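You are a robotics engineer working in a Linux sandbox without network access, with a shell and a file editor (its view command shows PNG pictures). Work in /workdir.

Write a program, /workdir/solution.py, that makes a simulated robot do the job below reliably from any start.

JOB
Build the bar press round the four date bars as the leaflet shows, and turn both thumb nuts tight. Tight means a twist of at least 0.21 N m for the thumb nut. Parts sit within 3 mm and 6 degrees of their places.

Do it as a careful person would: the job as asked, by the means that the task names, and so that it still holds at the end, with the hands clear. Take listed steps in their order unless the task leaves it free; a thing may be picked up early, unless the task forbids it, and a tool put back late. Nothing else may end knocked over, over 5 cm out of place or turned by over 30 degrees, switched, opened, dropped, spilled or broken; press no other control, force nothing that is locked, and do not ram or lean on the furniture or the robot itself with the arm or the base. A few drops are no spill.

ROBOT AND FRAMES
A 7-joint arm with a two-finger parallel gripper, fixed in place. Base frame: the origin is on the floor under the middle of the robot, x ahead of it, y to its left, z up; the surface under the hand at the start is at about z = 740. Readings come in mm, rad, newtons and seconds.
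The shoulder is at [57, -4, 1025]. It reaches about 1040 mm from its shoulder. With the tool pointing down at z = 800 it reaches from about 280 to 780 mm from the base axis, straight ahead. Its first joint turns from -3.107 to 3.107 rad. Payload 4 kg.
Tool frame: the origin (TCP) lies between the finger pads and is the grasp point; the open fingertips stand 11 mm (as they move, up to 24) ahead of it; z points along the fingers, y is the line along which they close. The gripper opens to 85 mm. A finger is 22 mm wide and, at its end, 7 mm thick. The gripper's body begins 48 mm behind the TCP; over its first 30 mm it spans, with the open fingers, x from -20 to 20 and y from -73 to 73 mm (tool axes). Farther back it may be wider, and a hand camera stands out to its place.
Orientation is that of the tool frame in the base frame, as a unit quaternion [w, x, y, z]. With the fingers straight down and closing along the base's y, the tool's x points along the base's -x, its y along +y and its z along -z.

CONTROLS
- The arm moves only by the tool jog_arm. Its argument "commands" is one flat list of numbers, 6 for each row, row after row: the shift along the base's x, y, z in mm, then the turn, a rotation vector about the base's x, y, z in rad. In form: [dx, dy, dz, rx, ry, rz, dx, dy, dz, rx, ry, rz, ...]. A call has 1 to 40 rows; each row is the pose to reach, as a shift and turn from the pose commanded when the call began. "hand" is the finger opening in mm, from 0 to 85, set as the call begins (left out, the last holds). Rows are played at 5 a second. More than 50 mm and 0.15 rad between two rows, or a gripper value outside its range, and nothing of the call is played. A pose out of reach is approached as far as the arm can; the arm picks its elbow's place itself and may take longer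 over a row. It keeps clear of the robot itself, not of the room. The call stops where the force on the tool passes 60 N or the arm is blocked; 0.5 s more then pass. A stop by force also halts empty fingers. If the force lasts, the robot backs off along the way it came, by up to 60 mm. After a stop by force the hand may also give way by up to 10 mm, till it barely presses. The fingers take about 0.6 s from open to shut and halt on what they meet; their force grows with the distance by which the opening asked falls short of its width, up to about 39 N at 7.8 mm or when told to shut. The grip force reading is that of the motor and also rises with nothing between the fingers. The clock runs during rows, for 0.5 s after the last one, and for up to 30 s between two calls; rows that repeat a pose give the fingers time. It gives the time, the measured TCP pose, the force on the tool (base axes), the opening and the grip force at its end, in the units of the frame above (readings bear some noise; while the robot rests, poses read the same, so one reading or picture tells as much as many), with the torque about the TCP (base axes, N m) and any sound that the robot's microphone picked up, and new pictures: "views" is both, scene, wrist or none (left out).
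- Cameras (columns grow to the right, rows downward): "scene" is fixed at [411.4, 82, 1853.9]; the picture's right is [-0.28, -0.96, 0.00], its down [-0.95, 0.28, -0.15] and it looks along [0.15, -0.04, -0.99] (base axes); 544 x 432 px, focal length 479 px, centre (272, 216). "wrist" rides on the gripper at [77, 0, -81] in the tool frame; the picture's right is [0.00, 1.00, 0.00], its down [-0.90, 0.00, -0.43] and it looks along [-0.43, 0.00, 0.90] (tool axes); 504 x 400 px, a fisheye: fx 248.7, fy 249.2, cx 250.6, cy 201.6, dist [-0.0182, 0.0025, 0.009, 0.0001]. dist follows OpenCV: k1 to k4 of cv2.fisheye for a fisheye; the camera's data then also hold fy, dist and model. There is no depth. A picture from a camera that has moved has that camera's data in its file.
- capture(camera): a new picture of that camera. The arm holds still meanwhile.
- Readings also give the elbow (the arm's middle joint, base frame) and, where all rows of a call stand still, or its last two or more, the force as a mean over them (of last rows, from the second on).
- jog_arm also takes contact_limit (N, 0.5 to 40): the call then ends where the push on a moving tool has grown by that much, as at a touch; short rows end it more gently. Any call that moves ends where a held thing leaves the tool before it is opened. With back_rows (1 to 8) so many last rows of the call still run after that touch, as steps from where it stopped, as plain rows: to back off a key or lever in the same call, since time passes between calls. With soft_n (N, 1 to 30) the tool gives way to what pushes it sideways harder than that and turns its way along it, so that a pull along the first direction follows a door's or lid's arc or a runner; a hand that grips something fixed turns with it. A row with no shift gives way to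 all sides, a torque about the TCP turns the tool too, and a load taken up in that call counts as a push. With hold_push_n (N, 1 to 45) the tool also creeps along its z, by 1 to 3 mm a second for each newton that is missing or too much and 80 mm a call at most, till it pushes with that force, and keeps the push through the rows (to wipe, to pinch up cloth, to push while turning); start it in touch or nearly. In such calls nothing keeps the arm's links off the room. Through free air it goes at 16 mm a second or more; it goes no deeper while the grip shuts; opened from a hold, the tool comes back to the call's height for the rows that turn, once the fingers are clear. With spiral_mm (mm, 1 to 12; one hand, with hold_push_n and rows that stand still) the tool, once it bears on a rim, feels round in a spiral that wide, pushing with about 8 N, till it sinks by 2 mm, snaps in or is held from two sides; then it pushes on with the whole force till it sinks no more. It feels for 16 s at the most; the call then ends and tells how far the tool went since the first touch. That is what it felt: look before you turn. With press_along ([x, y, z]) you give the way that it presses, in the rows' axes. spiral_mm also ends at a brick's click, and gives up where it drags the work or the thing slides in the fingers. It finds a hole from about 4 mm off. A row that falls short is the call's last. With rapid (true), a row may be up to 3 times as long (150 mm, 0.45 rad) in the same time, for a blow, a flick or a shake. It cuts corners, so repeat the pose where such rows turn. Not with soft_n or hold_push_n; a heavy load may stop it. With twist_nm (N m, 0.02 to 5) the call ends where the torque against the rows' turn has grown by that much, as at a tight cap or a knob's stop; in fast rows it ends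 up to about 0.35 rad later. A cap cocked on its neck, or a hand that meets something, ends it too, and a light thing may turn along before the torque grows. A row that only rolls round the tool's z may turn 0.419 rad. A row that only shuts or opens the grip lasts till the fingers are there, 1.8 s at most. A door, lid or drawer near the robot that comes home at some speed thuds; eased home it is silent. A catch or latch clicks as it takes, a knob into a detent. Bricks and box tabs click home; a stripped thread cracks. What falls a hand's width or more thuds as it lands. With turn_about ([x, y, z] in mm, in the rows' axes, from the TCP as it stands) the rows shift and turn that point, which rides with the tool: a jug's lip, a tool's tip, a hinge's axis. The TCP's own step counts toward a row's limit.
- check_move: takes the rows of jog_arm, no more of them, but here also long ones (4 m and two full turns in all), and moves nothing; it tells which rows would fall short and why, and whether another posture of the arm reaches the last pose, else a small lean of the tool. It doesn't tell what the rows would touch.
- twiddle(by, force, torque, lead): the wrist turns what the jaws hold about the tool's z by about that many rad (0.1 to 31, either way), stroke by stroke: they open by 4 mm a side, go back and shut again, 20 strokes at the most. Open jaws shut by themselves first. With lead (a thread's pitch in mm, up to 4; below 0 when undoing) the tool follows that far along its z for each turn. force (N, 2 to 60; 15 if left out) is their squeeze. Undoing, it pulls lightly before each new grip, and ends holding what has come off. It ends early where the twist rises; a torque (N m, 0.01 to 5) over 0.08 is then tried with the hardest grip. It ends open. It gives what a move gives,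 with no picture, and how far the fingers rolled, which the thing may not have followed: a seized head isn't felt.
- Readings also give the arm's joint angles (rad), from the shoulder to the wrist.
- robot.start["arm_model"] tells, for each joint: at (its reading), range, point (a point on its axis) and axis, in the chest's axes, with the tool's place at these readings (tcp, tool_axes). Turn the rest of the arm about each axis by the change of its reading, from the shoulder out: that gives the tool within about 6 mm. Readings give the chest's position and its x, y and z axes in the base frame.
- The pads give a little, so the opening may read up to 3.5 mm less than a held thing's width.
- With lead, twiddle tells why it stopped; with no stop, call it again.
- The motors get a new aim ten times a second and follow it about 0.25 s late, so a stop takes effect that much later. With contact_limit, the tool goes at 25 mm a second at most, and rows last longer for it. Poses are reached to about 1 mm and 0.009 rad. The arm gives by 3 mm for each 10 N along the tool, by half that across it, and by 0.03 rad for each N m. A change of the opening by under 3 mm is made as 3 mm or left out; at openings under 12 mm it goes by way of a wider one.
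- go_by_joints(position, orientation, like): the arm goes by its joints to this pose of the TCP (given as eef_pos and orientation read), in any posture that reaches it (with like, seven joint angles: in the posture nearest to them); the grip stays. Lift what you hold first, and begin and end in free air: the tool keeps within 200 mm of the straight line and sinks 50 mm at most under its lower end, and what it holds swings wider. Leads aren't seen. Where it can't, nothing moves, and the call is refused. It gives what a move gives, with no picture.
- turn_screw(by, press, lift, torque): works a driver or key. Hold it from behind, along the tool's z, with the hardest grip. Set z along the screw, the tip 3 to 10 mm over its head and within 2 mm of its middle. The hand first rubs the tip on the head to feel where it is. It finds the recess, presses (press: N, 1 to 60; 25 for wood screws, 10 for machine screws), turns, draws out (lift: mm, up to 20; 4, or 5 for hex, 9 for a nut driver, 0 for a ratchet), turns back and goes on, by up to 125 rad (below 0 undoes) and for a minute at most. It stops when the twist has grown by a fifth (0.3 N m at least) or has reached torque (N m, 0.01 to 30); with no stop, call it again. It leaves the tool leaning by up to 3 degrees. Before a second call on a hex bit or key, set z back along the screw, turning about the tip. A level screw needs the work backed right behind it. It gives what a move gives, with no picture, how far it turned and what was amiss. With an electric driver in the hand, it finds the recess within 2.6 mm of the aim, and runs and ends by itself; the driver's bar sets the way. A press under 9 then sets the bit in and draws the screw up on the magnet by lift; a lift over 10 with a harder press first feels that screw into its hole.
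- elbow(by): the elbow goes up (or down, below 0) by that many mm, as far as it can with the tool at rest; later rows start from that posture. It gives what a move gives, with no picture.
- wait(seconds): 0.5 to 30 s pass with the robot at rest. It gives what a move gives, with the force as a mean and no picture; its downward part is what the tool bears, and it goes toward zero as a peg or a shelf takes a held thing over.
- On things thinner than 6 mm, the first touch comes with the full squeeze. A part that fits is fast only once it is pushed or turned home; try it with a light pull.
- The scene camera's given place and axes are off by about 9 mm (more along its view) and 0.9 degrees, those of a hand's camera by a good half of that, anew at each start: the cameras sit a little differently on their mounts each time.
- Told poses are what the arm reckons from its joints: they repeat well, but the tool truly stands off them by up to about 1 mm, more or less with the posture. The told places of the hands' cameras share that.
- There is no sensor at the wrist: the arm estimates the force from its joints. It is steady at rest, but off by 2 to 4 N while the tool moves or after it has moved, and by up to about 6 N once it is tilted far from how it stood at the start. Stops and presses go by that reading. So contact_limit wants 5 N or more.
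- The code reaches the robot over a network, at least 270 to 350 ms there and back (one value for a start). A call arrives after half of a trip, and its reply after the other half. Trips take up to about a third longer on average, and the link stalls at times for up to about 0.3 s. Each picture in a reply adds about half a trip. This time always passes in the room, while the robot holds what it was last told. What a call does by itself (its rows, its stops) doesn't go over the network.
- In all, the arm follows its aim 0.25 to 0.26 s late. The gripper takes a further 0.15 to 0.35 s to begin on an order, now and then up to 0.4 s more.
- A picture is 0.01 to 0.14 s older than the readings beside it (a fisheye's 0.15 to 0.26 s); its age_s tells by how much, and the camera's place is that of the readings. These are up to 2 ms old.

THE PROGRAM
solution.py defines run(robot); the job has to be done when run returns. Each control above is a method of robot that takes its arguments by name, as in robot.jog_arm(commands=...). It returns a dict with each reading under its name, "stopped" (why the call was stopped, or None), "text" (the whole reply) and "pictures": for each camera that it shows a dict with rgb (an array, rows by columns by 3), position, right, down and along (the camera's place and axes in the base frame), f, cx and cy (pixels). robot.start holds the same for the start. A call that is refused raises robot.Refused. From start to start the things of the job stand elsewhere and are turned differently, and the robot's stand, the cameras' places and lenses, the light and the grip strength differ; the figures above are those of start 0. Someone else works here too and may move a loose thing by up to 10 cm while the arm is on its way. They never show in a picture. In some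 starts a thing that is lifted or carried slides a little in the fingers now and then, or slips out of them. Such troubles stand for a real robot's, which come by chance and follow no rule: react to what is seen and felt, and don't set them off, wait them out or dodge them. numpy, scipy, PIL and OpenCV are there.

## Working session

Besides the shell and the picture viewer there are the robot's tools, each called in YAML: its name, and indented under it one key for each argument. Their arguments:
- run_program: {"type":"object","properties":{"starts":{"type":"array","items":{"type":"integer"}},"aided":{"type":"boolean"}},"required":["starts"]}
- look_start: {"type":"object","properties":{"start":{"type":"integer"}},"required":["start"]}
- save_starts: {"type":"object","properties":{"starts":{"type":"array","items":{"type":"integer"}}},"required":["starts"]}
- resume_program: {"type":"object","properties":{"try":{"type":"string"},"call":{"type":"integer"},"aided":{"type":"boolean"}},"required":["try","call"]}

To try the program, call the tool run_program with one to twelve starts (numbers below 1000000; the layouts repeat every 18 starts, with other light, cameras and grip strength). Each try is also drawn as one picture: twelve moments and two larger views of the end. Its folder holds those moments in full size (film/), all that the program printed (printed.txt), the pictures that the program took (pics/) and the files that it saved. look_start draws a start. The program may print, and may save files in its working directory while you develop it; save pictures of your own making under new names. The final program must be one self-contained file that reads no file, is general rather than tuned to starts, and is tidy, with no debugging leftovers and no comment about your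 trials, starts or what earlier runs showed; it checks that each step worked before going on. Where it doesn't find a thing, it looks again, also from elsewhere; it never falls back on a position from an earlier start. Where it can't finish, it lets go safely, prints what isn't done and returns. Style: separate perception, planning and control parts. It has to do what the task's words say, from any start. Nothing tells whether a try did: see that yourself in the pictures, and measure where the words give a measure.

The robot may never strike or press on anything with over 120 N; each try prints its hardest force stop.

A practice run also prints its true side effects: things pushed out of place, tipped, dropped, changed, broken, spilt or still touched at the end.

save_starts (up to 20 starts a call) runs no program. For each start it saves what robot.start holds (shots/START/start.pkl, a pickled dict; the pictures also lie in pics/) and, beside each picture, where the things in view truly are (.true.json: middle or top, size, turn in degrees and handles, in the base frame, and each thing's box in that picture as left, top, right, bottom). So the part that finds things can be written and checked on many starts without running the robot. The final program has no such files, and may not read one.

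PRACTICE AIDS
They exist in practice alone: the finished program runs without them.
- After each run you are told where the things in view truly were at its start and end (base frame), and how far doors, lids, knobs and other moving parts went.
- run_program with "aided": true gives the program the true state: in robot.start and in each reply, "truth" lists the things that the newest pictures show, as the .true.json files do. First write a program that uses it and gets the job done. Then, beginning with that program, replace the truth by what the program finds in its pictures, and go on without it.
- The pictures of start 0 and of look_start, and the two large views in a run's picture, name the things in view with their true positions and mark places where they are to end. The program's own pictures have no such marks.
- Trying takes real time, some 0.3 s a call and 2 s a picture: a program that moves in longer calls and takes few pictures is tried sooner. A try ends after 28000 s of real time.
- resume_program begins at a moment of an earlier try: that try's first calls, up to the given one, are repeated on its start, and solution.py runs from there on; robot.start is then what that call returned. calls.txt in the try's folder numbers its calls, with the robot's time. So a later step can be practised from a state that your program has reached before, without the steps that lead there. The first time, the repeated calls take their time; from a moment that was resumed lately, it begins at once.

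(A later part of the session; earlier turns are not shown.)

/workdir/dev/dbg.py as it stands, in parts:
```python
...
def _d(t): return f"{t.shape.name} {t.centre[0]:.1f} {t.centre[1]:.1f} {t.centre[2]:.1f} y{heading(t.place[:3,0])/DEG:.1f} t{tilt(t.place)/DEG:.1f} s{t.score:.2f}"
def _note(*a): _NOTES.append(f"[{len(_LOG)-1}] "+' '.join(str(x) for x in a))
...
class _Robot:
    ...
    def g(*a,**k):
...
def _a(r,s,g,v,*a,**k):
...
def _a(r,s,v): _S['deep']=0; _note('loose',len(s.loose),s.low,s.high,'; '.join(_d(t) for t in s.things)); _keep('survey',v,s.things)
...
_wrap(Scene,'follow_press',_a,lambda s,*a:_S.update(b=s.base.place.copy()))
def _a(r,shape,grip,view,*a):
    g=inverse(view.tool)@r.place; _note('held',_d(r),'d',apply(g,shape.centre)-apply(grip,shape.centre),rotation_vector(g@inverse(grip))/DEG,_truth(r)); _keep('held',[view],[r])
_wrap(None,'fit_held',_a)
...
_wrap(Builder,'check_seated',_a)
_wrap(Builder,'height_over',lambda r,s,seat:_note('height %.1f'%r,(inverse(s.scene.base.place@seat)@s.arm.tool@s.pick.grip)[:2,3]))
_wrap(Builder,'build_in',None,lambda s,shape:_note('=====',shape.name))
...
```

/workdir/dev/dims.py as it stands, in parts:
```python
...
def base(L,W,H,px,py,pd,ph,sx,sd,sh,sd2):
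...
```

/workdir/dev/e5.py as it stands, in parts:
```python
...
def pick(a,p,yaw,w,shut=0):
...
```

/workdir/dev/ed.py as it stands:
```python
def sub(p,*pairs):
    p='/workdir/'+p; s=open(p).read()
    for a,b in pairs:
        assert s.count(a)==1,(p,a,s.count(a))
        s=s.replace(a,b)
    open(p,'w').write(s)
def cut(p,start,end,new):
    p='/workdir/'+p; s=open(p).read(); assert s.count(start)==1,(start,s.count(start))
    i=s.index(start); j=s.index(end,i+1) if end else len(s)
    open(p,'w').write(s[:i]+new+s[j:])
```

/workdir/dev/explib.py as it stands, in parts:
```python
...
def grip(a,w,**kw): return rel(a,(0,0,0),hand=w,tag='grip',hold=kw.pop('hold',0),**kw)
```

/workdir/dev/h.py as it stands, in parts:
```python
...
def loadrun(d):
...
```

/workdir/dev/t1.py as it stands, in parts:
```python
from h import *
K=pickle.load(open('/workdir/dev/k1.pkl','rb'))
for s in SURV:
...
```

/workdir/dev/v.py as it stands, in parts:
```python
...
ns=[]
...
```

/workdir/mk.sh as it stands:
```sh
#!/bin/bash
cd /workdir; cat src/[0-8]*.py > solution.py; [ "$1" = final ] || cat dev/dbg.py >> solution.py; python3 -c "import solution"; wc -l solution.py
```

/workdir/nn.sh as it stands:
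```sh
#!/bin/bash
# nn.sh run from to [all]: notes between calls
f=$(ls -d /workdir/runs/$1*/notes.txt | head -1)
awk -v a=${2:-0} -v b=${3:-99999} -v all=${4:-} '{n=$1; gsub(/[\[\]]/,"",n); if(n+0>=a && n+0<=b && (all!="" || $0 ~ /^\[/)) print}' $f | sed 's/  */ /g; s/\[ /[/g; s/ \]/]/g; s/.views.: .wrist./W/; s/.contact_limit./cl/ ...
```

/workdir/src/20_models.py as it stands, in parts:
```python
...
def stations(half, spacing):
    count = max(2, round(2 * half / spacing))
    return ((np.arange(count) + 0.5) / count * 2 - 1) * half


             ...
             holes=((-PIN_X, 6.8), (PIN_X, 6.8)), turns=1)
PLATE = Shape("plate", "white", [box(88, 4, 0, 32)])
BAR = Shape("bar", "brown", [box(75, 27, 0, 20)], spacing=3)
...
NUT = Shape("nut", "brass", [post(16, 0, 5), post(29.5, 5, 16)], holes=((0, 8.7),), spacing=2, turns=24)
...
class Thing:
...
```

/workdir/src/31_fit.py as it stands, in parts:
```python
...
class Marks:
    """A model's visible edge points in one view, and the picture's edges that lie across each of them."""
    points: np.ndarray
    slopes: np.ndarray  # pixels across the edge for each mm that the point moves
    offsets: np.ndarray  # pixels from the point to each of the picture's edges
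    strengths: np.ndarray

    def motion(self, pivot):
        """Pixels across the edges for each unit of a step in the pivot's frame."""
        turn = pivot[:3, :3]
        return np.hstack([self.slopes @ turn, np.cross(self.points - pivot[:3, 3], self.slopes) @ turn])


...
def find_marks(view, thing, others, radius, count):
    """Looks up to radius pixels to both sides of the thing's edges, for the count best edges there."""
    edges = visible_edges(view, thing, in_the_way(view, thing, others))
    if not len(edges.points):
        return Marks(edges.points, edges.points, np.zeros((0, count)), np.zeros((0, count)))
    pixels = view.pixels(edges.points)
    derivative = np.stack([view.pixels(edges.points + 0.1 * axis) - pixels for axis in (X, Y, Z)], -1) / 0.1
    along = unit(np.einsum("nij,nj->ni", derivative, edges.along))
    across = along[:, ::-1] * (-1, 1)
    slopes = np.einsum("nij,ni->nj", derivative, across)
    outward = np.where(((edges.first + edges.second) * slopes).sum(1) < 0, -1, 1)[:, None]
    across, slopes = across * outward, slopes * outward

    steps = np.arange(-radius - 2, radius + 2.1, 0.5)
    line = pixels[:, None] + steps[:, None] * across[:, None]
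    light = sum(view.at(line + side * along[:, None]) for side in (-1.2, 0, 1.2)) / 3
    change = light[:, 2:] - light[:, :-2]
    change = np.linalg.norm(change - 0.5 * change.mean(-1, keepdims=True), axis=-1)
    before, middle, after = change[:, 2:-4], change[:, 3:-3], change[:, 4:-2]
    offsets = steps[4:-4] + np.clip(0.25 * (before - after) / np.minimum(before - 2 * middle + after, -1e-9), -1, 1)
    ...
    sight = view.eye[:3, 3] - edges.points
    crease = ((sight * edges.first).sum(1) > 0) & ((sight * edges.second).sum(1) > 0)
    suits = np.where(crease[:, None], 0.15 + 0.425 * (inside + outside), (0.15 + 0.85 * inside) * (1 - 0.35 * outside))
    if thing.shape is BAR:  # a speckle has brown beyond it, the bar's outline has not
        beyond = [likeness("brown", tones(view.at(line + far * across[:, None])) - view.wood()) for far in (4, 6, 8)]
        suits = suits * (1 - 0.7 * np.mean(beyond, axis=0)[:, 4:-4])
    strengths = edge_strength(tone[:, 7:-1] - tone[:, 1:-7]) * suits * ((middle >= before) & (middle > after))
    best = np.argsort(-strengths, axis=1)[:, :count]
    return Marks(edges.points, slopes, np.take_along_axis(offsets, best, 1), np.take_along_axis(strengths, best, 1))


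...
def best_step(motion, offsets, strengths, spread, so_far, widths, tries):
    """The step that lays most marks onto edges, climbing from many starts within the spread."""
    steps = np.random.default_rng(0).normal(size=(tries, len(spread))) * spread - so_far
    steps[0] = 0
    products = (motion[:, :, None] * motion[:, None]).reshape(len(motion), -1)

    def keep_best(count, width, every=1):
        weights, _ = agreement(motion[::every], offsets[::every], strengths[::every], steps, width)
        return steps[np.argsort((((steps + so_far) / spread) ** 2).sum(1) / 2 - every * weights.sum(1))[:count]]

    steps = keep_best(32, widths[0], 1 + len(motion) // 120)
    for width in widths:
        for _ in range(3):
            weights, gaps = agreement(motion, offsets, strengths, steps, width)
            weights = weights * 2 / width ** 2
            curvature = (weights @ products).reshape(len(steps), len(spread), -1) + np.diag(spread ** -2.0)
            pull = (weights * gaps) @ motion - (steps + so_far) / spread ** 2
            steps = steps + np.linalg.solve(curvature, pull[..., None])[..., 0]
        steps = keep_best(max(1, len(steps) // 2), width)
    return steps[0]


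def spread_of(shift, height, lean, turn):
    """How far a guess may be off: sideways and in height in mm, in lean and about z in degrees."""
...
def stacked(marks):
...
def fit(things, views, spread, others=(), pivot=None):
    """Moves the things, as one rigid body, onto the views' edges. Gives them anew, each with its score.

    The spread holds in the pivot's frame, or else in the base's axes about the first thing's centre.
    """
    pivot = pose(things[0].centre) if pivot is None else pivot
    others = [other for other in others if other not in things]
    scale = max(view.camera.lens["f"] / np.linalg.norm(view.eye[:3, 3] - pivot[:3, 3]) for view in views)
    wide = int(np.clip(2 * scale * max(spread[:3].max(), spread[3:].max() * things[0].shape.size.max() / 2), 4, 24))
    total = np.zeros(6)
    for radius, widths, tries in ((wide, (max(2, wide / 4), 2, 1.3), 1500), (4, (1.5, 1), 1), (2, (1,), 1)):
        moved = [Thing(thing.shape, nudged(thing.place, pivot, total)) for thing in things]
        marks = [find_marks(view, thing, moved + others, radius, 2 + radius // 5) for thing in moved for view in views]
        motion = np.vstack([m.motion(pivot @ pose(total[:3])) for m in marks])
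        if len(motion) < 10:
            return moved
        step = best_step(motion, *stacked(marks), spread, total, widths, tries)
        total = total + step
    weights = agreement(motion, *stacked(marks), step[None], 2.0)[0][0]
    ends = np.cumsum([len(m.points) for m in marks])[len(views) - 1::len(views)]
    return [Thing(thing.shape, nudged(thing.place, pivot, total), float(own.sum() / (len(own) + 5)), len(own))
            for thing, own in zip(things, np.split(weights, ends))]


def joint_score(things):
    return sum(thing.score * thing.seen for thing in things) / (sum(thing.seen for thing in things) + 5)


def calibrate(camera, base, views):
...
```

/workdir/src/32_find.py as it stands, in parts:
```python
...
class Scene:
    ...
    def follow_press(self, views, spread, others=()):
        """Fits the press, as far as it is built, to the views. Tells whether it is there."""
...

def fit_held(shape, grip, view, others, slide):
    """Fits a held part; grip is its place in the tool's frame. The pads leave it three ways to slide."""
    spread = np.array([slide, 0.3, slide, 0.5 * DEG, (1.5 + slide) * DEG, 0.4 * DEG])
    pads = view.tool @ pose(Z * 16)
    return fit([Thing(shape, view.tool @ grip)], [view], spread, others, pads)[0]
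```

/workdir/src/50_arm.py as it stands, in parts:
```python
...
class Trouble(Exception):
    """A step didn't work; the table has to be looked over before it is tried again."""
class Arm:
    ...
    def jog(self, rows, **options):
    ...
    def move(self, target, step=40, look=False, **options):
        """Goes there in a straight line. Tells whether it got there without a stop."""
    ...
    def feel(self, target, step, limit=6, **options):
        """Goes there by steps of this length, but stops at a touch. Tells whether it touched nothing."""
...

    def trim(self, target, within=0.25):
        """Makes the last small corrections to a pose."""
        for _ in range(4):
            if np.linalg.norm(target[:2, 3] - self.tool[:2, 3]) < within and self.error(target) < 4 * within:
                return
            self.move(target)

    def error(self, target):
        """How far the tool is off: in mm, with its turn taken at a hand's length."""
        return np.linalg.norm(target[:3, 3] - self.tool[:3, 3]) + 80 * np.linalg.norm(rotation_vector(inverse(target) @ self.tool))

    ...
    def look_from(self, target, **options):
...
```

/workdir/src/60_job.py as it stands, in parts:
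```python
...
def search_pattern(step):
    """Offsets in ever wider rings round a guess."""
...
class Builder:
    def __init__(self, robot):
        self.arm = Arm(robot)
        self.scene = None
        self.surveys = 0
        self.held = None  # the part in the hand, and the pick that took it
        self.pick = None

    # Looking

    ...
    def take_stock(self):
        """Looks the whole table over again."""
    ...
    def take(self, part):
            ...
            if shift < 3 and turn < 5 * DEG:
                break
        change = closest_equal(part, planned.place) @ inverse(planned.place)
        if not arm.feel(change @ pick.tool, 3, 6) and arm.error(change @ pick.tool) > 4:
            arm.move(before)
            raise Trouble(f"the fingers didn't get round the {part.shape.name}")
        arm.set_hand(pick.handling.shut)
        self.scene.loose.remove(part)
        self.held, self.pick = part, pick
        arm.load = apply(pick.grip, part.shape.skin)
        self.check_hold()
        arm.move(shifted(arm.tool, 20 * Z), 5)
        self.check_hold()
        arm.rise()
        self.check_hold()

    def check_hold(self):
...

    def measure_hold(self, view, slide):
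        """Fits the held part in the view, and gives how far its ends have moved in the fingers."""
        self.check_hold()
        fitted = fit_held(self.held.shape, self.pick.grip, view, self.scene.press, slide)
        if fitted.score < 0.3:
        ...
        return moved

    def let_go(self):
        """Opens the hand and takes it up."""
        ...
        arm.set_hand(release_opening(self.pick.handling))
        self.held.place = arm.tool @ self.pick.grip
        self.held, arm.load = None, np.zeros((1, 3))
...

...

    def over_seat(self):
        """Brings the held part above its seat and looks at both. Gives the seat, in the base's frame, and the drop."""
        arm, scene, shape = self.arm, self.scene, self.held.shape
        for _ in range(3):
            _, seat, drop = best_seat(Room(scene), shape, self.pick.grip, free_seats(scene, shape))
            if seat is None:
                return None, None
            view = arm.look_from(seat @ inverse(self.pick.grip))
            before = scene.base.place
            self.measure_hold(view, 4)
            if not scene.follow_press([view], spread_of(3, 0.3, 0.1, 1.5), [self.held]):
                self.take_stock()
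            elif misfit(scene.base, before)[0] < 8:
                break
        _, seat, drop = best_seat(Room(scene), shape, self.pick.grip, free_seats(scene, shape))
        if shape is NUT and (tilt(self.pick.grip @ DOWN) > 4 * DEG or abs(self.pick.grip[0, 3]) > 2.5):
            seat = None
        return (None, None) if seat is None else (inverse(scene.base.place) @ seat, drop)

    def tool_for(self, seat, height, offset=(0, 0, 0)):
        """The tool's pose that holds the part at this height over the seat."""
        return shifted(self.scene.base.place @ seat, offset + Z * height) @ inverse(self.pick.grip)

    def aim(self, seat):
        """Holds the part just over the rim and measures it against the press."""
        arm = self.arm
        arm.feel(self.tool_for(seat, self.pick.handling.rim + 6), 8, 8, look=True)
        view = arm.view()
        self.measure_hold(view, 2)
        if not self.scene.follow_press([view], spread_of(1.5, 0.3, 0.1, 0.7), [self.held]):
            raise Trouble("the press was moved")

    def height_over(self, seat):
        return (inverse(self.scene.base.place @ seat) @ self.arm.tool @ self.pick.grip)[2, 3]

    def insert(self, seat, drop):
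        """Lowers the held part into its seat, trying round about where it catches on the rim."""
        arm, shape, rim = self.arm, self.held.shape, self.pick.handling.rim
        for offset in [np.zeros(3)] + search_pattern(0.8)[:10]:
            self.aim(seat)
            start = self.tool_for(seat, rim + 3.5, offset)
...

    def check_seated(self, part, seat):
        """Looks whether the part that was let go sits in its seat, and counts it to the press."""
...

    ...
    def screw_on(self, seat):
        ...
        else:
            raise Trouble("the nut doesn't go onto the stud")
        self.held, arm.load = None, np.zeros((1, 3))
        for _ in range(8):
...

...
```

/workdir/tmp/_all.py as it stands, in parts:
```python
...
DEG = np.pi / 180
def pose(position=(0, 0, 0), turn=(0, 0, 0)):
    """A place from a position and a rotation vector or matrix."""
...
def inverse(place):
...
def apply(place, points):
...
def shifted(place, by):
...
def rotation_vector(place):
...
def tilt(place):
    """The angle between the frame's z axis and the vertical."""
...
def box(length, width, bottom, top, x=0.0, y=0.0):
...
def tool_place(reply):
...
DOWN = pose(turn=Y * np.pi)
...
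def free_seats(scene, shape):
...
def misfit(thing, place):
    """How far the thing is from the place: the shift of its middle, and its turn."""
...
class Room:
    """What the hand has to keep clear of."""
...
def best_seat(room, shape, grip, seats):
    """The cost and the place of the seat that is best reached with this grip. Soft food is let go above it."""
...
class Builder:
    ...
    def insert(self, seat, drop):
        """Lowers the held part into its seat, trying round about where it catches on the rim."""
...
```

```bash
cd /workdir; cat > /tmp/x.py <<'E'
import sys; sys.path.insert(0,'/workdir/dev')
from ed import *
sub('src/31_fit.py',
 ("    offsets: np.ndarray  # pixels from","    swell: np.ndarray  # the same for each mm that the model is too lean all round\n    offsets: np.ndarray  # pixels from"),
 ("Marks(edges.points, edges.points, np.zeros((0, count))","Marks(edges.points, edges.points, np.zeros(0), np.zeros((0, count))"),
 ("""    outward = np.where(((edges.first + edges.second) * slopes).sum(1) < 0, -1, 1)[:, None]
""","""    swell = ((edges.first + edges.second) * slopes).sum(1) / (1 + (edges.first * edges.second).sum(1))
    outward = np.where(swell < 0, -1, 1)[:, None]
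"""),
 ("    return Marks(edges.points, slopes, np.take_along_axis(offsets, best, 1), np.take_along_axis(strengths, best, 1))",
  "    offsets, strengths = np.take_along_axis(offsets, best, 1), np.take_along_axis(strengths, best, 1)\n    return Marks(edges.points, slopes, np.abs(swell), offsets, strengths)"),
 ("""        motion = np.vstack([m.motion(pivot @ pose(total[:3])) for m in marks])
""","""        motion = np.vstack([np.column_stack([m.motion(pivot @ pose(total[:3])), m.swell]) for m in marks])
"""),
 ("""        step = best_step(motion, *stacked(marks), spread, total, widths, tries)
        total = total + step
    weights =""","""        step = best_step(motion, *stacked(marks), np.append(spread, 0.2), np.append(total, 0), widths, tries)
        total = total + step[:6]
    SW.append(step[6])
    weights ="""),
 ("def joint_score","SW = []\n\n\ndef joint_score"))
sub('src/20_models.py',("count = max(2, round(2 * half / spacing))","count = max(4, round(2 * half / spacing))"))
E
python3 /tmp/x.py; cd dev; cat > t16.py <<'E'
from h import *
for run in ('013_start4','013_start5','013_start7'):
    cam,V,L,C,F=loadrun(run); last=None
    for n,tag,ns,th in F:
        if tag=='settle':
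            last=th[0]; r=fit([last],[V[k] for k in ns],spread_of(1,1,1,1))[0]; sw=SW[-1]
            if len(ns)==3: 
                tool=tool_place(L[n+2]); grip=inverse(tool)@last.place; print(run,n,last.shape.name,'swell %.2f'%sw,apply(grip,last.shape.centre)); cnt=0
        if tag=='held' and cnt<2:
            cnt+=1; v=V[ns[0]]; s=th[0].shape; out=''
            for sp in (np.array([.7,.3,.5,.5*DEG,.4*DEG,.4*DEG]),np.array([2,.3,4,.5*DEG,4*DEG,.4*DEG])):
                r=fit([Thing(s,v.tool@grip)],[v],sp,[],v.tool@pose(Z*16))[0]; g=inverse(v.tool)@r.place
                out+=f" | {apply(g,s.centre)-apply(grip,s.centre)} p{rotation_vector(g@inverse(grip))[1]/DEG:.1f} sw {SW[-1]:.2f} s {r.score*(r.seen+5):.1f}/{r.seen}"
            print('     ',n,out)
E
python3 t16.py
```

```text
013_start4 20 wall swell -0.19 [-0.08  0.67 21.74]
      25  | [ 0.04 -0.65  0.27] p-0.0 sw -0.09 s 89.5/128 | [ 0.04 -0.65  0.28] p-0.1 sw -0.09 s 89.6/128
      26  | [ 0.02 -0.68  0.21] p-0.0 sw -0.12 s 96.6/128 | [ 0.02 -0.68  0.25] p-0.0 sw -0.11 s 96.4/128
013_start4 40 wall swell -0.17 [-0.29  0.7  21.41]
      45  | [ 0.21 -0.74  0.17] p-0.1 sw -0.04 s 89.2/124 | [ 0.2  -0.74  0.19] p-0.1 sw -0.04 s 89.5/124
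      46  | [ 0.2  -0.7   0.14] p-0.2 sw -0.03 s 99.0/124 | [ 0.19 -0.7   0.15] p-0.2 sw -0.03 s 99.1/124
013_start4 60 plate swell -0.24 [ 0.02 -0.59 25.64]
      65  | [-0.44  0.41 -0.17] p-0.0 sw -0.12 s 35.7/56 | [-0.37  0.42 -0.35] p0.1 sw -0.13 s 35.9/56
      66  | [-0.47  0.41 -0.16] p-0.2 sw -0.10 s 40.1/56 | [-0.57  0.42 -0.07] p-0.3 sw -0.10 s 40.2/56
013_start4 80 plate swell -0.25 [ 0.06  0.32 25.55]
      85  | [-0.46 -0.2  -0.04] p0.0 sw -0.13 s 32.6/53 | [-0.55 -0.19  0.12] p0.1 sw -0.13 s 32.5/53
      86  | [-0.53 -0.25  0.06] p0.0 sw -0.11 s 29.8/43 | [-0.73 -0.21  0.43] p-0.1 sw -0.08 s 29.4/42
013_start4 100 plate swell -0.25 [-0.1  -0.26 25.78]
      105  | [-0.41  0.23  0.05] p0.1 sw -0.22 s 33.4/55 | [-0.51  0.23  0.25] p0.2 sw -0.21 s 33.4/55
      106  | [-0.58  0.12  0.09] p0.1 sw -0.13 s 38.9/55 | [-0.71  0.13  0.48] p0.0 sw -0.11 s 39.0/55
013_start4 120 plate swell -0.26 [-21.73  -0.28  28.67]
      125  | [-0.43  0.04  0.13] p0.3 sw -0.05 s 29.5/45 | [-0.58  0.05  0.53] p0.5 sw -0.03 s 29.6/45
      126  | [-0.39 -0.06  0.16] p0.2 sw -0.06 s 30.7/46 | [-0.57 -0.06  0.5 ] p0.4 sw -0.02 s 31.0/46
013_start4 136 plate swell -0.28 [-21.29  -0.17  28.39]
      141  | [-0.57 -0.   -0.06] p0.2 sw -0.09 s 31.6/46 | [-0.44 -0.   -0.2 ] p0.4 sw -0.09 s 31.8/46
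      143  | [-0.46  0.24  0.03] p0.2 sw -0.09 s 20.9/45 | [-0.41  0.24 -0.01] p0.4 sw -0.08 s 20.8/45
013_start5 20 wall swell -0.14 [ 0.28 -0.88 21.27]
      25  | [ 0.26  1.05 -0.02] p0.1 sw -0.00 s 98.5/150 | [ 0.27  1.05 -0.03] p0.2 sw -0.00 s 98.3/150
      26  | [0.23 0.93 0.06] p0.1 sw 0.01 s 93.6/150 | [0.23 0.93 0.06] p0.1 sw 0.01 s 93.4/150
013_start5 38 wall swell -0.18 [ 0.5   0.9  22.08]
      43  | [-0.83  0.11 -0.28] p-0.1 sw -0.07 s 107.7/180 | [-0.81  0.11 -0.34] p-0.0 sw -0.07 s 107.3/180
      44  | [-0.79  0.04 -0.3 ] p0.0 sw -0.06 s 116.4/181 | [-0.79  0.05 -0.34] p0.0 sw -0.06 s 115.4/180
013_start5 54 plate swell -0.19 [-0.23 -0.19 25.29]
      59  | [-0.33  0.25  0.11] p0.0 sw -0.10 s 36.7/55 | [-0.64  0.22  0.78] p-0.0 sw -0.03 s 37.0/55
      60  | [-0.44  0.2   0.12] p-0.1 sw -0.01 s 33.6/54 | [-0.9   0.19  1.18] p-0.3 sw 0.03 s 34.2/54
013_start5 75 plate swell -0.21 [ 0.12  0.1  25.68]
      80  | [-0.02 -0.    0.06] p0.2 sw -0.09 s 37.0/56 | [ 0.02 -0.    0.02] p0.5 sw -0.09 s 37.0/56
      81  | [-0.1   0.01  0.1 ] p0.1 sw -0.05 s 34.2/55 | [-0.18 -0.03  0.22] p0.5 sw -0.03 s 35.2/56
013_start5 104 plate swell -0.26 [ 0.49  0.2  25.09]
      109  | [0.72 0.04 0.11] p0.0 sw -0.04 s 35.9/57 | [0.54 0.02 1.53] p-1.1 sw -0.02 s 36.4/56
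      110  | [0.71 0.02 0.12] p0.0 sw -0.06 s 34.7/56 | [ 0.49 -0.01  1.52] p-1.2 sw -0.04 s 36.1/56
013_start5 121 plate swell -0.19 [21.79 -0.44 28.37]
      126  | [0.06 0.52 0.12] p-0.1 sw -0.15 s 38.5/57 | [-0.75  0.35  4.32] p-2.2 sw -0.06 s 39.3/56
      127  | [0.03 0.56 0.12] p-0.0 sw 0.03 s 35.1/57 | [-0.9   0.4   4.56] p-2.5 sw -0.03 s 38.3/57
013_start7 20 wall swell -0.22 [-0.27 -0.14 21.01]
      25  | [0.15 0.38 0.02] p0.1 sw -0.16 s 92.8/120 | [0.16 0.38 0.02] p0.1 sw -0.16 s 93.1/120
      26  | [0.08 0.4  0.17] p-0.0 sw -0.16 s 101.0/120 | [0.08 0.4  0.19] p-0.0 sw -0.16 s 101.1/120
013_start7 40 wall swell -0.15 [ 238.79 -215.01  180.67]
013_start7 53 wall swell -0.16 [-0.03  0.02 20.84]
      58  | [-0.06  0.31 -0.11] p0.1 sw -0.05 s 84.7/121 | [-0.06  0.31 -0.1 ] p0.1 sw -0.06 s 84.3/121
      59  | [-0.22  0.23  0.07] p-0.2 sw -0.11 s 95.2/120 | [-0.24  0.21  0.07] p-0.2 sw -0.11 s 96.6/121
013_start7 73 plate swell -0.27 [-0.06 -0.05 24.16]
      78  | [ 0.21 -0.03 -0.01] p-0.1 sw -0.24 s 31.3/42 | [ 0.23 -0.03 -0.17] p-0.3 sw -0.24 s 31.5/42
      79  | [ 0.22 -0.03 -0.  ] p-0.2 sw -0.27 s 33.2/42 | [ 0.1  -0.03  0.26] p-0.7 sw -0.27 s 33.3/42
013_start7 197 plate swell -0.33 [-0.02 -0.09 25.11]
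      202  | [-0.4   0.07 -0.07] p-0.1 sw -0.23 s 31.0/42 | [-0.5   0.07  0.04] p-0.3 sw -0.23 s 31.1/42
      228  | [-0.44  0.1   0.01] p-0.1 sw -0.20 s 30.8/42 | [-0.68  0.1   0.48] p-0.4 sw -0.18 s 31.0/42
```

```bash
cd /workdir; cat > /tmp/x.py <<'E'
import sys; sys.path.insert(0,'/workdir/dev')
from ed import *
sub('src/31_fit.py',("    SW.append(step[6])\n",""),("SW = []\n\n\n",""))
sub('src/20_models.py',("[box(88, 4, 0, 32)]","[box(88, 3.7, 0, 32)]"))
cut('src/32_find.py','def fit_held(',None,'''def fit_held(shape, grip, view, others):
    """Fits a held part; grip is its place in the tool's frame. Gives the part and whether it has slid in the pads."""
    guess, pads = Thing(shape, view.tool @ grip), view.tool @ pose(Z * 16)
    still, slid = [fit([guess], [view], np.array([x, 0.3, z, 0.5 * DEG, pitch * DEG, 0.4 * DEG]), others, pads)[0]
                   for x, z, pitch in ((0.7, 0.5, 0.4), (2.5, 5, 5))]
    has_slid = (slid.score - still.score) * still.seen > 3.5 and slid.score > 1.08 * still.score
    return (slid if has_slid else still), has_slid


''')
cut('src/50_arm.py','    def trim(','    def error(','')
cut('src/60_job.py','    def measure_hold(','    def let_go(','''    def measure_hold(self, view):
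        """Fits the held part in the view. Tells whether it has slid in the fingers."""
        self.check_hold()
        fitted, slid = fit_held(self.held.shape, self.pick.grip, view, self.scene.press)
        if fitted.score < 0.3:
            raise Trouble(f"the {self.held.shape.name} doesn't show in the hand")
        self.grip = inverse(view.tool) @ fitted.place
        self.held.place, self.arm.load = fitted.place, apply(self.grip, self.held.shape.skin)
        if slid:
            self.pick.grip = self.grip
        return slid

''')
cut('src/60_job.py','    def over_seat(','    def check_seated','''    def over_seat(self):
        """Brings the held part above its seat and looks at both. Gives the seat, in the base's frame, and the drop."""
        arm, scene, shape = self.arm, self.scene, self.held.shape
        for _ in range(4):
            _, seat, drop = best_seat(Room(scene), shape, self.grip, free_seats(scene, shape))
            if seat is None or (shape is NUT and (tilt(self.grip @ DOWN) > 4 * DEG or abs(self.grip[0, 3]) > 2.5)):
                break
            before = scene.base.place
            view = arm.look_from(seat @ inverse(self.grip))
            slid = self.measure_hold(view)
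            if not scene.follow_press([view], spread_of(3, 0.3, 0.1, 1.5), [self.held]):
                self.take_stock()
            elif misfit(scene.base, before)[0] < 8 and not slid:
                return inverse(before) @ seat, drop
        return None, None

    def tool_for(self, seat, height, offset=(0, 0, 0)):
        """The tool's pose that holds the part at this height over the seat."""
        return shifted(self.scene.base.place @ seat, offset + Z * height) @ inverse(self.grip)

    def height_over(self, seat):
        return (inverse(self.scene.base.place @ seat) @ self.arm.tool @ self.grip)[2, 3]

    def aim(self, seat, offset):
        """Measures the held part against the press from a little above the rim, and brings it down to the rim.

        The joints have some play, so every step goes downward.
        """
        arm, rim = self.arm, self.pick.handling.rim
        for _ in range(3):
            arm.feel(self.tool_for(seat, rim + 12), 8, 8, look=True)
            view = arm.view()
            slid = self.measure_hold(view)
            if not self.scene.follow_press([view], spread_of(1.5, 0.3, 0.1, 0.7), [self.held]):
                raise Trouble("the press was moved")
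            if not slid:
                break
        arm.feel(self.tool_for(seat, rim + 3, offset), 3, 8)

    def insert(self, seat, drop):
        """Lowers the held part into its seat, trying round about where it catches on the rim."""
        arm, shape, rim = self.arm, self.held.shape, self.pick.handling.rim
        for offset in [np.zeros(3)] + search_pattern(0.8)[:5]:
            self.aim(seat, offset)
            entered = arm.feel(self.tool_for(seat, rim - 6, offset), 1, 8)
            if not entered and shape is not BAR:
                arm.jog([[0] * 6] * 2, hold_push_n=8, spiral_mm=3)
                entered = self.height_over(seat) < rim - 3.5
            if entered and not (shape.turns <= 2 and self.measure_hold(arm.view())):
                arm.feel(shifted(arm.tool, -Z * (self.height_over(seat) - (drop or -4))), 1.5, 8)
                if self.height_over(seat) < drop + 2.5:
                    return
            arm.move(shifted(arm.tool, Z * (rim + 20 - self.height_over(seat))), 5)
        raise Trouble(f"the {shape.name} doesn't go in")

''')
cut('src/60_job.py','        for _ in range(3):\n            self.aim(seat)\n','        else:\n            raise Trouble("the nut doesn','''        for offset in search_pattern(0.8)[:3]:
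            self.aim(seat, offset)
            arm.feel(self.tool_for(seat, rim - 6, offset), 0.5, 6)
            arm.jog([[0] * 6] * 2, hold_push_n=8, spiral_mm=3)
            if self.height_over(seat) < rim - 1.3:
                break
            arm.move(shifted(arm.tool, 20 * Z), 5)
''')
sub('src/60_job.py',
 ("""        self.held = None  # the part in the hand, and the pick that took it
        self.pick = None
""","""        self.held = None  # the part in the hand
        self.pick = None  # the pick that took it
        self.grip = None  # its place in the tool's frame, as last measured
"""),
 ("""        self.held, self.pick = part, pick
""","""        off = inverse(arm.tool) @ change @ pick.tool
        pick.grip = pose(off[:3, 3] * (1, 0, 1), rotation_vector(off) * Y) @ pick.grip
        self.held, self.pick, self.grip = part, pick, pick.grip
"""),
 ("self.held.place = arm.tool @ self.pick.grip","self.held.place = arm.tool @ self.grip"))
sub('dev/dbg.py',("""def _a(r,shape,grip,view,*a):
    g=""","""def _a(r,shape,grip,view,*a):
    r,sl=r; g="""),("_note('held',_d(r)","_note('held SLID' if sl else 'held',_d(r)"),("s.pick.grip)[:2,3]","s.grip)[:2,3]"))
E
python3 /tmp/x.py; ./mk.sh; ./nn.sh 013_start7 36 41 | cut -c1-150;  cd dev; python3 v.py 013_start7 37 38 40 --s 1.2 --n 3
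```

```text
1663 solution.py
[36] press True moved [-0.72 -0.24 -0.09] base 508.1 76.4 791.0 y79.5 t0.1 s0.66
[36] SEATED wall 461.5 85.5 764.5 y-100.4 t0.2 s0.83 off [-0.55 0.46 -0.12] | true d[0.5 -0.47 -0.45] y-100 t0
[36] ===== wall
[38] settle wall 685.3 366.3 762.1 y89.2 t0.1 s0.74 | true d[1.26 -0.73 0.05] y89 t0
[38] plan cost 5.6 open 34 at [-35. 0. 11.] lean 0.0 tool lean 0.0 None 0.1s
[40] settle wall 685.3 366.3 762.1 y89.2 t0.1 s0.55 | ?
[40] TROUBLE the wall was moved
```

View /workdir/tmp/a.png

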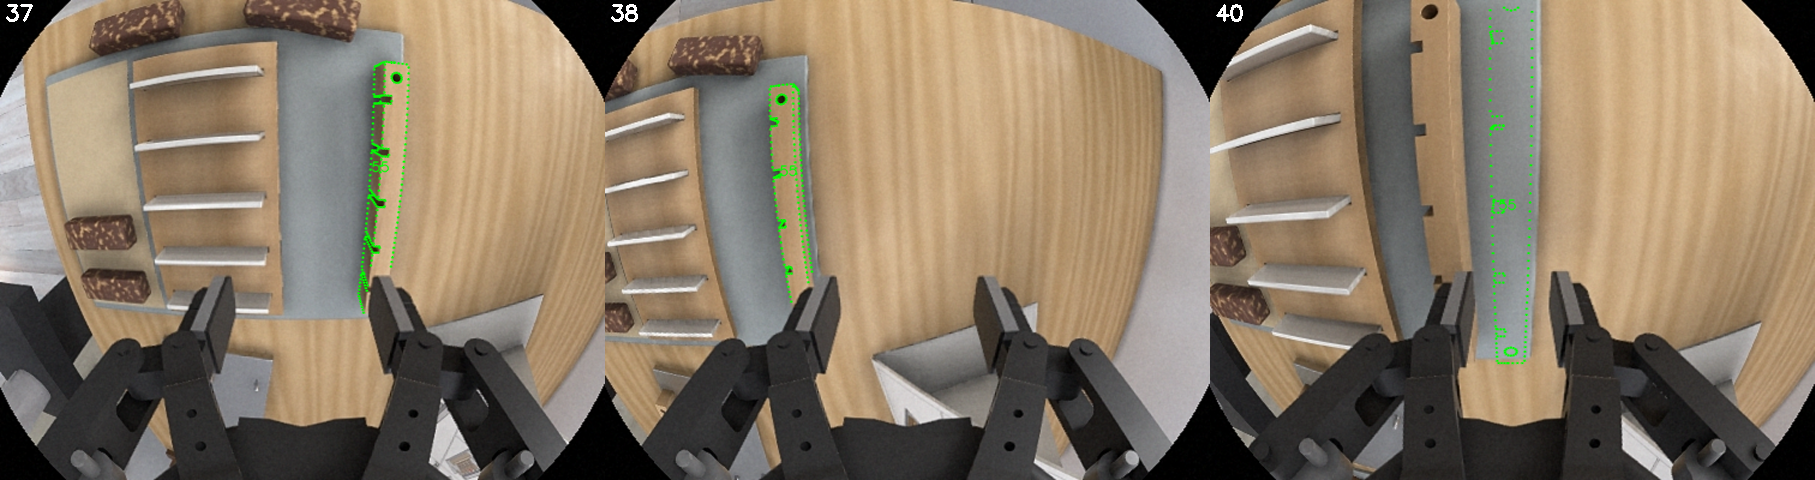

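run_program:
  starts: [4,5,7]
  aided: true

```text
start 4: the program ran to its end; ended at 1067 s after 348 calls; force stops 0; side effects: date bar broken; picture: runs/014_start4/film.png
truly, at the start (base frame, mm): press base middle [530.0, 0.0, 791.0], turned 10.0 degrees; grooved wall middle [641.0, 320.0, 762.0], turned -90.0 degrees; grooved wall middle [688.0, 320.0, 762.0], turned 90.0 degrees; parting plate middle [558.0, 408.0, 764.0], turned -90.0 degrees; parting plate middle [558.0, 364.0, 764.0], turned -90.0 degrees; parting plate middle [558.0, 320.0, 764.0], turned -90.0 degrees; parting plate middle [558.0, 276.0, 764.0], turned -90.0 degrees; parting plate middle [558.0, 232.0, 764.0], turned -90.0 degrees; date bar middle [456.0, 420.0, 758.0], turned -31.0 degrees; pressing block middle [448.0, -183.0, 765.0], turned -90.0 degrees; date bar middle [445.0, 348.0, 758.0], turned -90.0 degrees; pressing block middle [448.0, -241.0, 765.0], turned -90.0 degrees; date bar middle [445.0, 292.0, 758.0], turned -90.0 degrees; pressing block middle [448.0, -299.0, 765.0], turned -90.0 degrees; date bar middle [445.0, 236.0, 758.0], turned -90.0 degrees; pressing block middle [448.0, -357.0, 765.0], turned -90.0 degrees
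truly, at the end (base frame, mm): press base middle [530.0, 0.0, 791.0], turned 10.0 degrees; grooved wall middle [522.0, 48.0, 765.0], turned -170.0 degrees; grooved wall middle [539.0, -47.0, 765.0], turned 10.0 degrees; parting plate middle [599.0, 12.0, 767.0], turned -170.0 degrees; parting plate middle [461.0, -12.0, 767.0], turned -170.0 degrees; parting plate middle [565.0, 7.0, 767.0], turned -170.0 degrees; parting plate middle [531.0, 0.0, 767.0], turned -170.0 degrees; parting plate middle [496.0, -6.0, 767.0], turned -170.0 degrees; date bar middle [444.0, 344.0, 760.0], turned -28.0 degrees; pressing block middle [448.0, -183.0, 765.0], turned -90.0 degrees; date bar middle [550.0, 3.0, 761.0], turned -171.0 degrees; pressing block middle [448.0, -241.0, 765.0], turned -90.0 degrees; date bar middle [514.0, -5.0, 781.0], turned -170.0 degrees; pressing block middle [448.0, -299.0, 765.0], turned -90.0 degrees; pressing block middle [448.0, -357.0, 765.0], turned -90.0 degrees; press bridge middle [633.0, -270.0, 755.0], turned -90.0 degrees
the plate isn't held as it should be (opening 0.0 mm); looking again
the plate doesn't go in; looking again
the plate doesn't show in the hand; looking again
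the bar doesn't sit in its place; looking again
the bar doesn't sit in its place; looking again
there is no way to take the bar; looking again
the bar isn't held as it should be (opening 24.0 mm); looking again
the bar isn't held as it should be (opening 72.8 mm); looking again
Not finished: a bar isn't built in
calls 349 pics 191 robot s 1067.1 real 1208 cpu 178

start 5: the program ran to its end; ended at 658 s after 217 calls; force stops 0; side effects: none; picture: runs/014_start5/film.png
truly, at the start (base frame, mm): press base middle [574.0, 21.0, 791.0], turned 172.0 degrees; grooved wall middle [691.0, 320.0, 762.0], turned -90.0 degrees; grooved wall middle [735.0, 280.0, 762.0], turned -92.0 degrees; parting plate middle [608.0, 408.0, 764.0], turned -90.0 degrees; parting plate middle [608.0, 364.0, 764.0], turned -90.0 degrees; parting plate middle [608.0, 320.0, 764.0], turned -90.0 degrees; parting plate middle [608.0, 276.0, 764.0], turned -90.0 degrees; parting plate middle [608.0, 232.0, 764.0], turned -90.0 degrees; date bar middle [495.0, 404.0, 758.0], turned -90.0 degrees; pressing block middle [503.0, -187.0, 765.0], turned -91.0 degrees; date bar middle [495.0, 348.0, 758.0], turned -90.0 degrees; pressing block middle [484.0, -248.0, 765.0], turned 70.0 degrees; date bar middle [475.0, 302.0, 758.0], turned 87.0 degrees; pressing block middle [501.0, -303.0, 765.0], turned -91.0 degrees; date bar middle [495.0, 236.0, 758.0], turned -90.0 degrees; pressing block middle [538.0, -380.0, 765.0], turned -34.0 degrees
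truly, at the end (base frame, mm): press base middle [574.0, 21.0, 791.0], turned 172.0 degrees; grooved wall middle [581.0, 69.0, 765.0], turned 172.0 degrees; grooved wall middle [567.0, -27.0, 765.0], turned -8.0 degrees; parting plate middle [505.0, 31.0, 767.0], turned -8.0 degrees; parting plate middle [608.0, 16.0, 767.0], turned -8.0 degrees; parting plate middle [574.0, 22.0, 767.0], turned -8.0 degrees; parting plate middle [540.0, 27.0, 767.0], turned -8.0 degrees; parting plate middle [612.0, 252.0, 760.0], turned -177.0 degrees; date bar middle [495.0, 404.0, 758.0], turned -90.0 degrees; pressing block middle [503.0, -187.0, 765.0], turned -91.0 degrees; date bar middle [495.0, 348.0, 758.0], turned -90.0 degrees; pressing block middle [484.0, -248.0, 765.0], turned 70.0 degrees; date bar middle [475.0, 302.0, 758.0], turned 87.0 degrees; pressing block middle [501.0, -303.0, 765.0], turned -91.0 degrees; date bar middle [495.0, 236.0, 758.0], turned -90.0 degrees; pressing block middle [538.0, -380.0, 765.0], turned -34.0 degrees
the plate isn't held as it should be (opening 0.0 mm); looking again
the plate isn't held as it should be (opening 0.0 mm); looking again
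there is no way to take the plate; looking again
no plate is to be seen; looking again
no plate is to be seen; looking again
no plate is to be seen; looking again
no plate is to be seen; looking again
Not finished: a plate isn't built in
calls 218 pics 133 robot s 658.2 real 746 cpu 110

start 7: the program ran to its end; ended at 634 s after 223 calls; force stops 0; side effects: none; picture: runs/014_start7/film.png
truly, at the start (base frame, mm): press base middle [509.0, 77.0, 791.0], turned -101.0 degrees; grooved wall middle [637.0, 367.0, 762.0], turned -91.0 degrees; grooved wall middle [684.0, 367.0, 762.0], turned 89.0 degrees; parting plate middle [555.0, 456.0, 764.0], turned -91.0 degrees; parting plate middle [555.0, 412.0, 764.0], turned -91.0 degrees; parting plate middle [554.0, 368.0, 764.0], turned -91.0 degrees; parting plate middle [554.0, 324.0, 764.0], turned -91.0 degrees; parting plate middle [553.0, 280.0, 764.0], turned -91.0 degrees; date bar middle [502.0, 508.0, 754.0], turned 89.0 degrees; pressing block middle [389.0, -142.0, 764.0], turned 85.0 degrees; date bar middle [627.0, 501.0, 756.0], turned 76.0 degrees; pressing block middle [453.0, -235.0, 765.0], turned 168.0 degrees; date bar middle [441.0, 342.0, 758.0], turned -91.0 degrees; pressing block middle [389.0, -332.0, 764.0], turned 111.0 degrees; date bar middle [440.0, 286.0, 758.0], turned -91.0 degrees; pressing block middle [483.0, -330.0, 765.0], turned -42.0 degrees
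truly, at the end (base frame, mm): press base middle [509.0, 77.0, 791.0], turned -101.0 degrees; grooved wall middle [462.0, 86.0, 765.0], turned -100.0 degrees; grooved wall middle [556.0, 68.0, 765.0], turned 79.0 degrees; parting plate middle [522.0, 146.0, 767.0], turned -101.0 degrees; parting plate middle [496.0, 8.0, 767.0], turned -102.0 degrees; parting plate middle [516.0, 112.0, 767.0], turned -101.0 degrees; parting plate middle [509.0, 77.0, 767.0], turned -101.0 degrees; parting plate middle [503.0, 43.0, 767.0], turned -101.0 degrees; date bar middle [502.0, 508.0, 754.0], turned 89.0 degrees; pressing block middle [389.0, -142.0, 764.0], turned 85.0 degrees; date bar middle [513.0, 96.0, 761.0], turned 80.0 degrees; pressing block middle [453.0, -235.0, 765.0], turned 168.0 degrees; date bar middle [506.0, 59.0, 781.0], turned -101.0 degrees; pressing block middle [389.0, -332.0, 764.0], turned 111.0 degrees; date bar middle [507.0, 62.0, 761.0], turned -101.0 degrees; pressing block middle [483.0, -330.0, 765.0], turned -42.0 degrees
the bar doesn't sit in its place; looking again
the bar isn't held as it should be (opening 23.2 mm); looking again
the bar doesn't sit in its place; looking again
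the bar doesn't sit in its place; looking again
Not finished: a bar isn't built in
calls 224 pics 124 robot s 634.2 real 691 cpu 79
```

```bash
cd /workdir; for r in 014_start4 014_start5 014_start7; do echo $r; ./nn.sh $r | grep -E 'TROUB|SEAT|SLID|False|PUT|none' | cut -c1-125; done
```

```text
014_start4
[32] SEATED wall 521.8 47.6 765.2 y-169.5 t0.0 s0.77 off [-0.2 -0.18 -0.03] | true d[-0.19 0.6 0.17] y-170 t0
[42] held SLID wall 538.2 -46.7 788.1 y10.3 t0.3 s0.65 d [0.02 -0.09 3.64] [0.1 -0.35 -0.2] | true d[0.17 0.32 0.09] y10 t0
[49] SEATED wall 538.5 -46.7 765.0 y10.1 t0.1 s0.79 off [0.04 0.34 -0.09] | true d[0.5 0.26 -0.04] y10 t0
[56] TROUBLE the plate isn't held as it should be (opening 0.0 mm)
[81] SEATED plate 496.4 -5.5 766.8 y99.9 t0.1 s0.71 off [0.29 -0.55 -0.02] | true d[0.36 0.46 -0.2] y-170 t0
[97] SEATED plate 531.0 0.3 766.9 y100.2 t0.1 s0.70 off [0.02 -0.85 -0.01] | true d[0.05 0.26 -0.12] y-170 t0
[142] TROUBLE the plate doesn't go in
[142] PUT ASIDE
[172] SEATED plate 565.7 6.7 767.3 y100.3 t0.1 s0.70 off [0.08 -1.07 -0.04] | true d[0.65 -0.27 0.32] y-170 t0
[188] SEATED plate 461.4 -12.0 766.6 y-79.5 t0.1 s0.73 off [-0.09 0.2 0.01] | true d[0.39 0.04 -0.45] y-170 t0
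[197] held SLID plate 600.3 12.2 866.4 y100.1 t0.3 s0.49 d [1.41 -0.58 5.63] [0.08 -0.55 -0.01] | true d[0.31 1.17 8.41] y-17
[205] TROUBLE the plate doesn't show in the hand
[205] PUT ASIDE
[235] SEATED plate 599.6 11.5 767.1 y99.8 t0.2 s0.68 off [-0.65 -0.52 -0.05] | true d[0.57 -0.53 0.14] y-170 t0
[245] held SLID bar 546.6 4.0 859.3 y-79.4 t0.6 s0.64 d [-2.43 -0.02 6.45] [0.13 -0.3 -0.21] | true d[-0.43 2.05 -5.68] y-170
[254] TROUBLE the bar doesn't sit in its place
[271] held SLID bar 547.6 5.8 862.5 y-80.0 t2.0 s0.48 d [-1.78 0.21 3.65] [-0.16 1.99 0.26] | true d[-0.37 1.75 -3.52] y-170 
[280] SEATED bar 513.7 -2.8 760.9 y-79.6 t0.1 s0.48 off [-0.14 0.7 0.03] | true d[-2.29 -0.75 -0.1] y-170 t0
[289] held SLID bar 548.1 5.1 862.6 y-80.2 t0.1 s0.48 d [-1.62 0.1 3.03] [-0.23 0.26 0.33] | true d[0.09 1.09 -2.37] y-170 t1
[292] held SLID bar 547.7 4.6 801.0 y-79.0 t2.4 s0.58 d [-1.24 -0.26 4.43] [0.37 -2.44 -0.68] | true d[-0.3 2.62 -7.] y-169 t
[299] TROUBLE the bar doesn't sit in its place
[309] plan none 3
[309] plan none 0
[309] TROUBLE there is no way to take the bar
[323] TROUBLE the bar isn't held as it should be (opening 24.0 mm)
[339] TROUBLE the bar isn't held as it should be (opening 72.8 mm)
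014_start5
[32] SEATED wall 580.3 67.7 764.6 y171.5 t0.3 s0.76 off [-0.17 0.58 -0.06] | true d[0.33 -0.26 -0.38] y172 t0
[49] SEATED wall 567.2 -26.9 764.7 y-8.4 t0.2 s0.76 off [0.88 -0.1 -0.14] | true d[0.23 0.06 -0.33] y-8 t0
[56] TROUBLE the plate isn't held as it should be (opening 0.0 mm)
[73] TROUBLE the plate isn't held as it should be (opening 0.0 mm)
[97] SEATED plate 539.6 26.7 766.7 y-98.1 t0.2 s0.72 off [-0.82 0.21 -0.04] | true d[-0.43 -0.3 -0.27] y-8 t0
[99] plan none 4
[99] plan none 0
[99] TROUBLE there is no way to take the plate
[123] SEATED plate 573.8 21.5 766.7 y-97.6 t0.1 s0.70 off [-0.61 0.1 -0.04] | true d[-0.18 -0.49 -0.3] y-7 t0
[142] held SLID plate 608.4 16.7 785.2 y-97.7 t1.9 s0.56 d [0.73 0. 3.66] [0.46 2.29 0.43] | true d[0.41 1.67 2.17] y-7 t1
[144] held SLID plate 608.4 15.0 807.5 y-97.9 t3.1 s0.57 d [-1.57 -0.06 -0.39] [0.04 -3.06 -0.08] | true d[0.44 0.03 2.53] y-
[169] SEATED plate 607.8 15.8 767.2 y-97.8 t0.2 s0.70 off [0.32 -0.59 -0.] | true d[-0.15 -0.24 0.22] y-8 t0
[185] SEATED plate 505.2 30.4 767.5 y-98.3 t0.1 s0.73 off [0.87 0.63 -0.05] | true d[0.17 -0.61 0.47] y-8 t0
[185] TROUBLE no plate is to be seen
[193] TROUBLE no plate is to be seen
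[201] TROUBLE no plate is to be seen
[209] TROUBLE no plate is to be seen
014_start7
[32] SEATED wall 461.8 86.0 764.5 y-100.6 t0.3 s0.81 off [-0.89 0.85 -0.1] | true d[-0.22 0.04 -0.48] y-101 t0
[48] SEATED wall 555.8 67.7 764.7 y79.5 t0.2 s0.79 off [0.17 -0.49 -0.17] | true d[-0.21 -0.34 -0.27] y80 t0
[64] SEATED plate 503.5 43.3 766.5 y168.6 t0.1 s0.74 off [-0.4 -0.54 -0.04] | true d[0.49 0.32 -0.48] y-101 t0
[80] SEATED plate 509.8 77.6 766.8 y168.7 t0.1 s0.73 off [-0.11 -0.39 -0.04] | true d[0.76 0.57 -0.15] y-101 t0
[96] SEATED plate 516.3 112.1 766.9 y168.3 t0.1 s0.73 off [-0.39 -0.42 -0.04] | true d[0.34 0.11 -0.1] y-101 t0
[112] SEATED plate 496.3 8.6 766.1 y168.2 t0.0 s0.75 off [-0.24 -0.13 -0.02] | true d[0.25 0.65 -0.86] y-102 t0
[128] SEATED plate 522.2 146.0 766.8 y168.9 t0.0 s0.78 off [-0.06 0.19 -0.04] | true d[0.17 0.03 -0.16] y-101 t0
[138] held SLID bar 503.3 60.5 861.2 y-10.7 t2.0 s0.70 d [-2.32 -0.3 4.4] [-0.04 -2.26 -0.04] | true d[-2.7 0.48 -4.75] y-101
[147] TROUBLE the bar doesn't sit in its place
[163] TROUBLE the bar isn't held as it should be (opening 23.2 mm)
[180] held SLID bar 502.0 60.3 860.3 y168.7 t1.8 s0.66 d [-3.77 -0.28 5.54] [0.04 -1.67 -0.] | true d[-3.04 0.32 -4.65] y-101
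[189] TROUBLE the bar doesn't sit in its place
[206] held SLID bar 517.8 127.5 860.1 y168.0 t0.5 s0.50 d [-1.78 1.09 6.31] [-0.35 -0.84 0.95] | true d[-0.16 1.54 -6.95] y77
[215] TROUBLE the bar doesn't sit in its place
```

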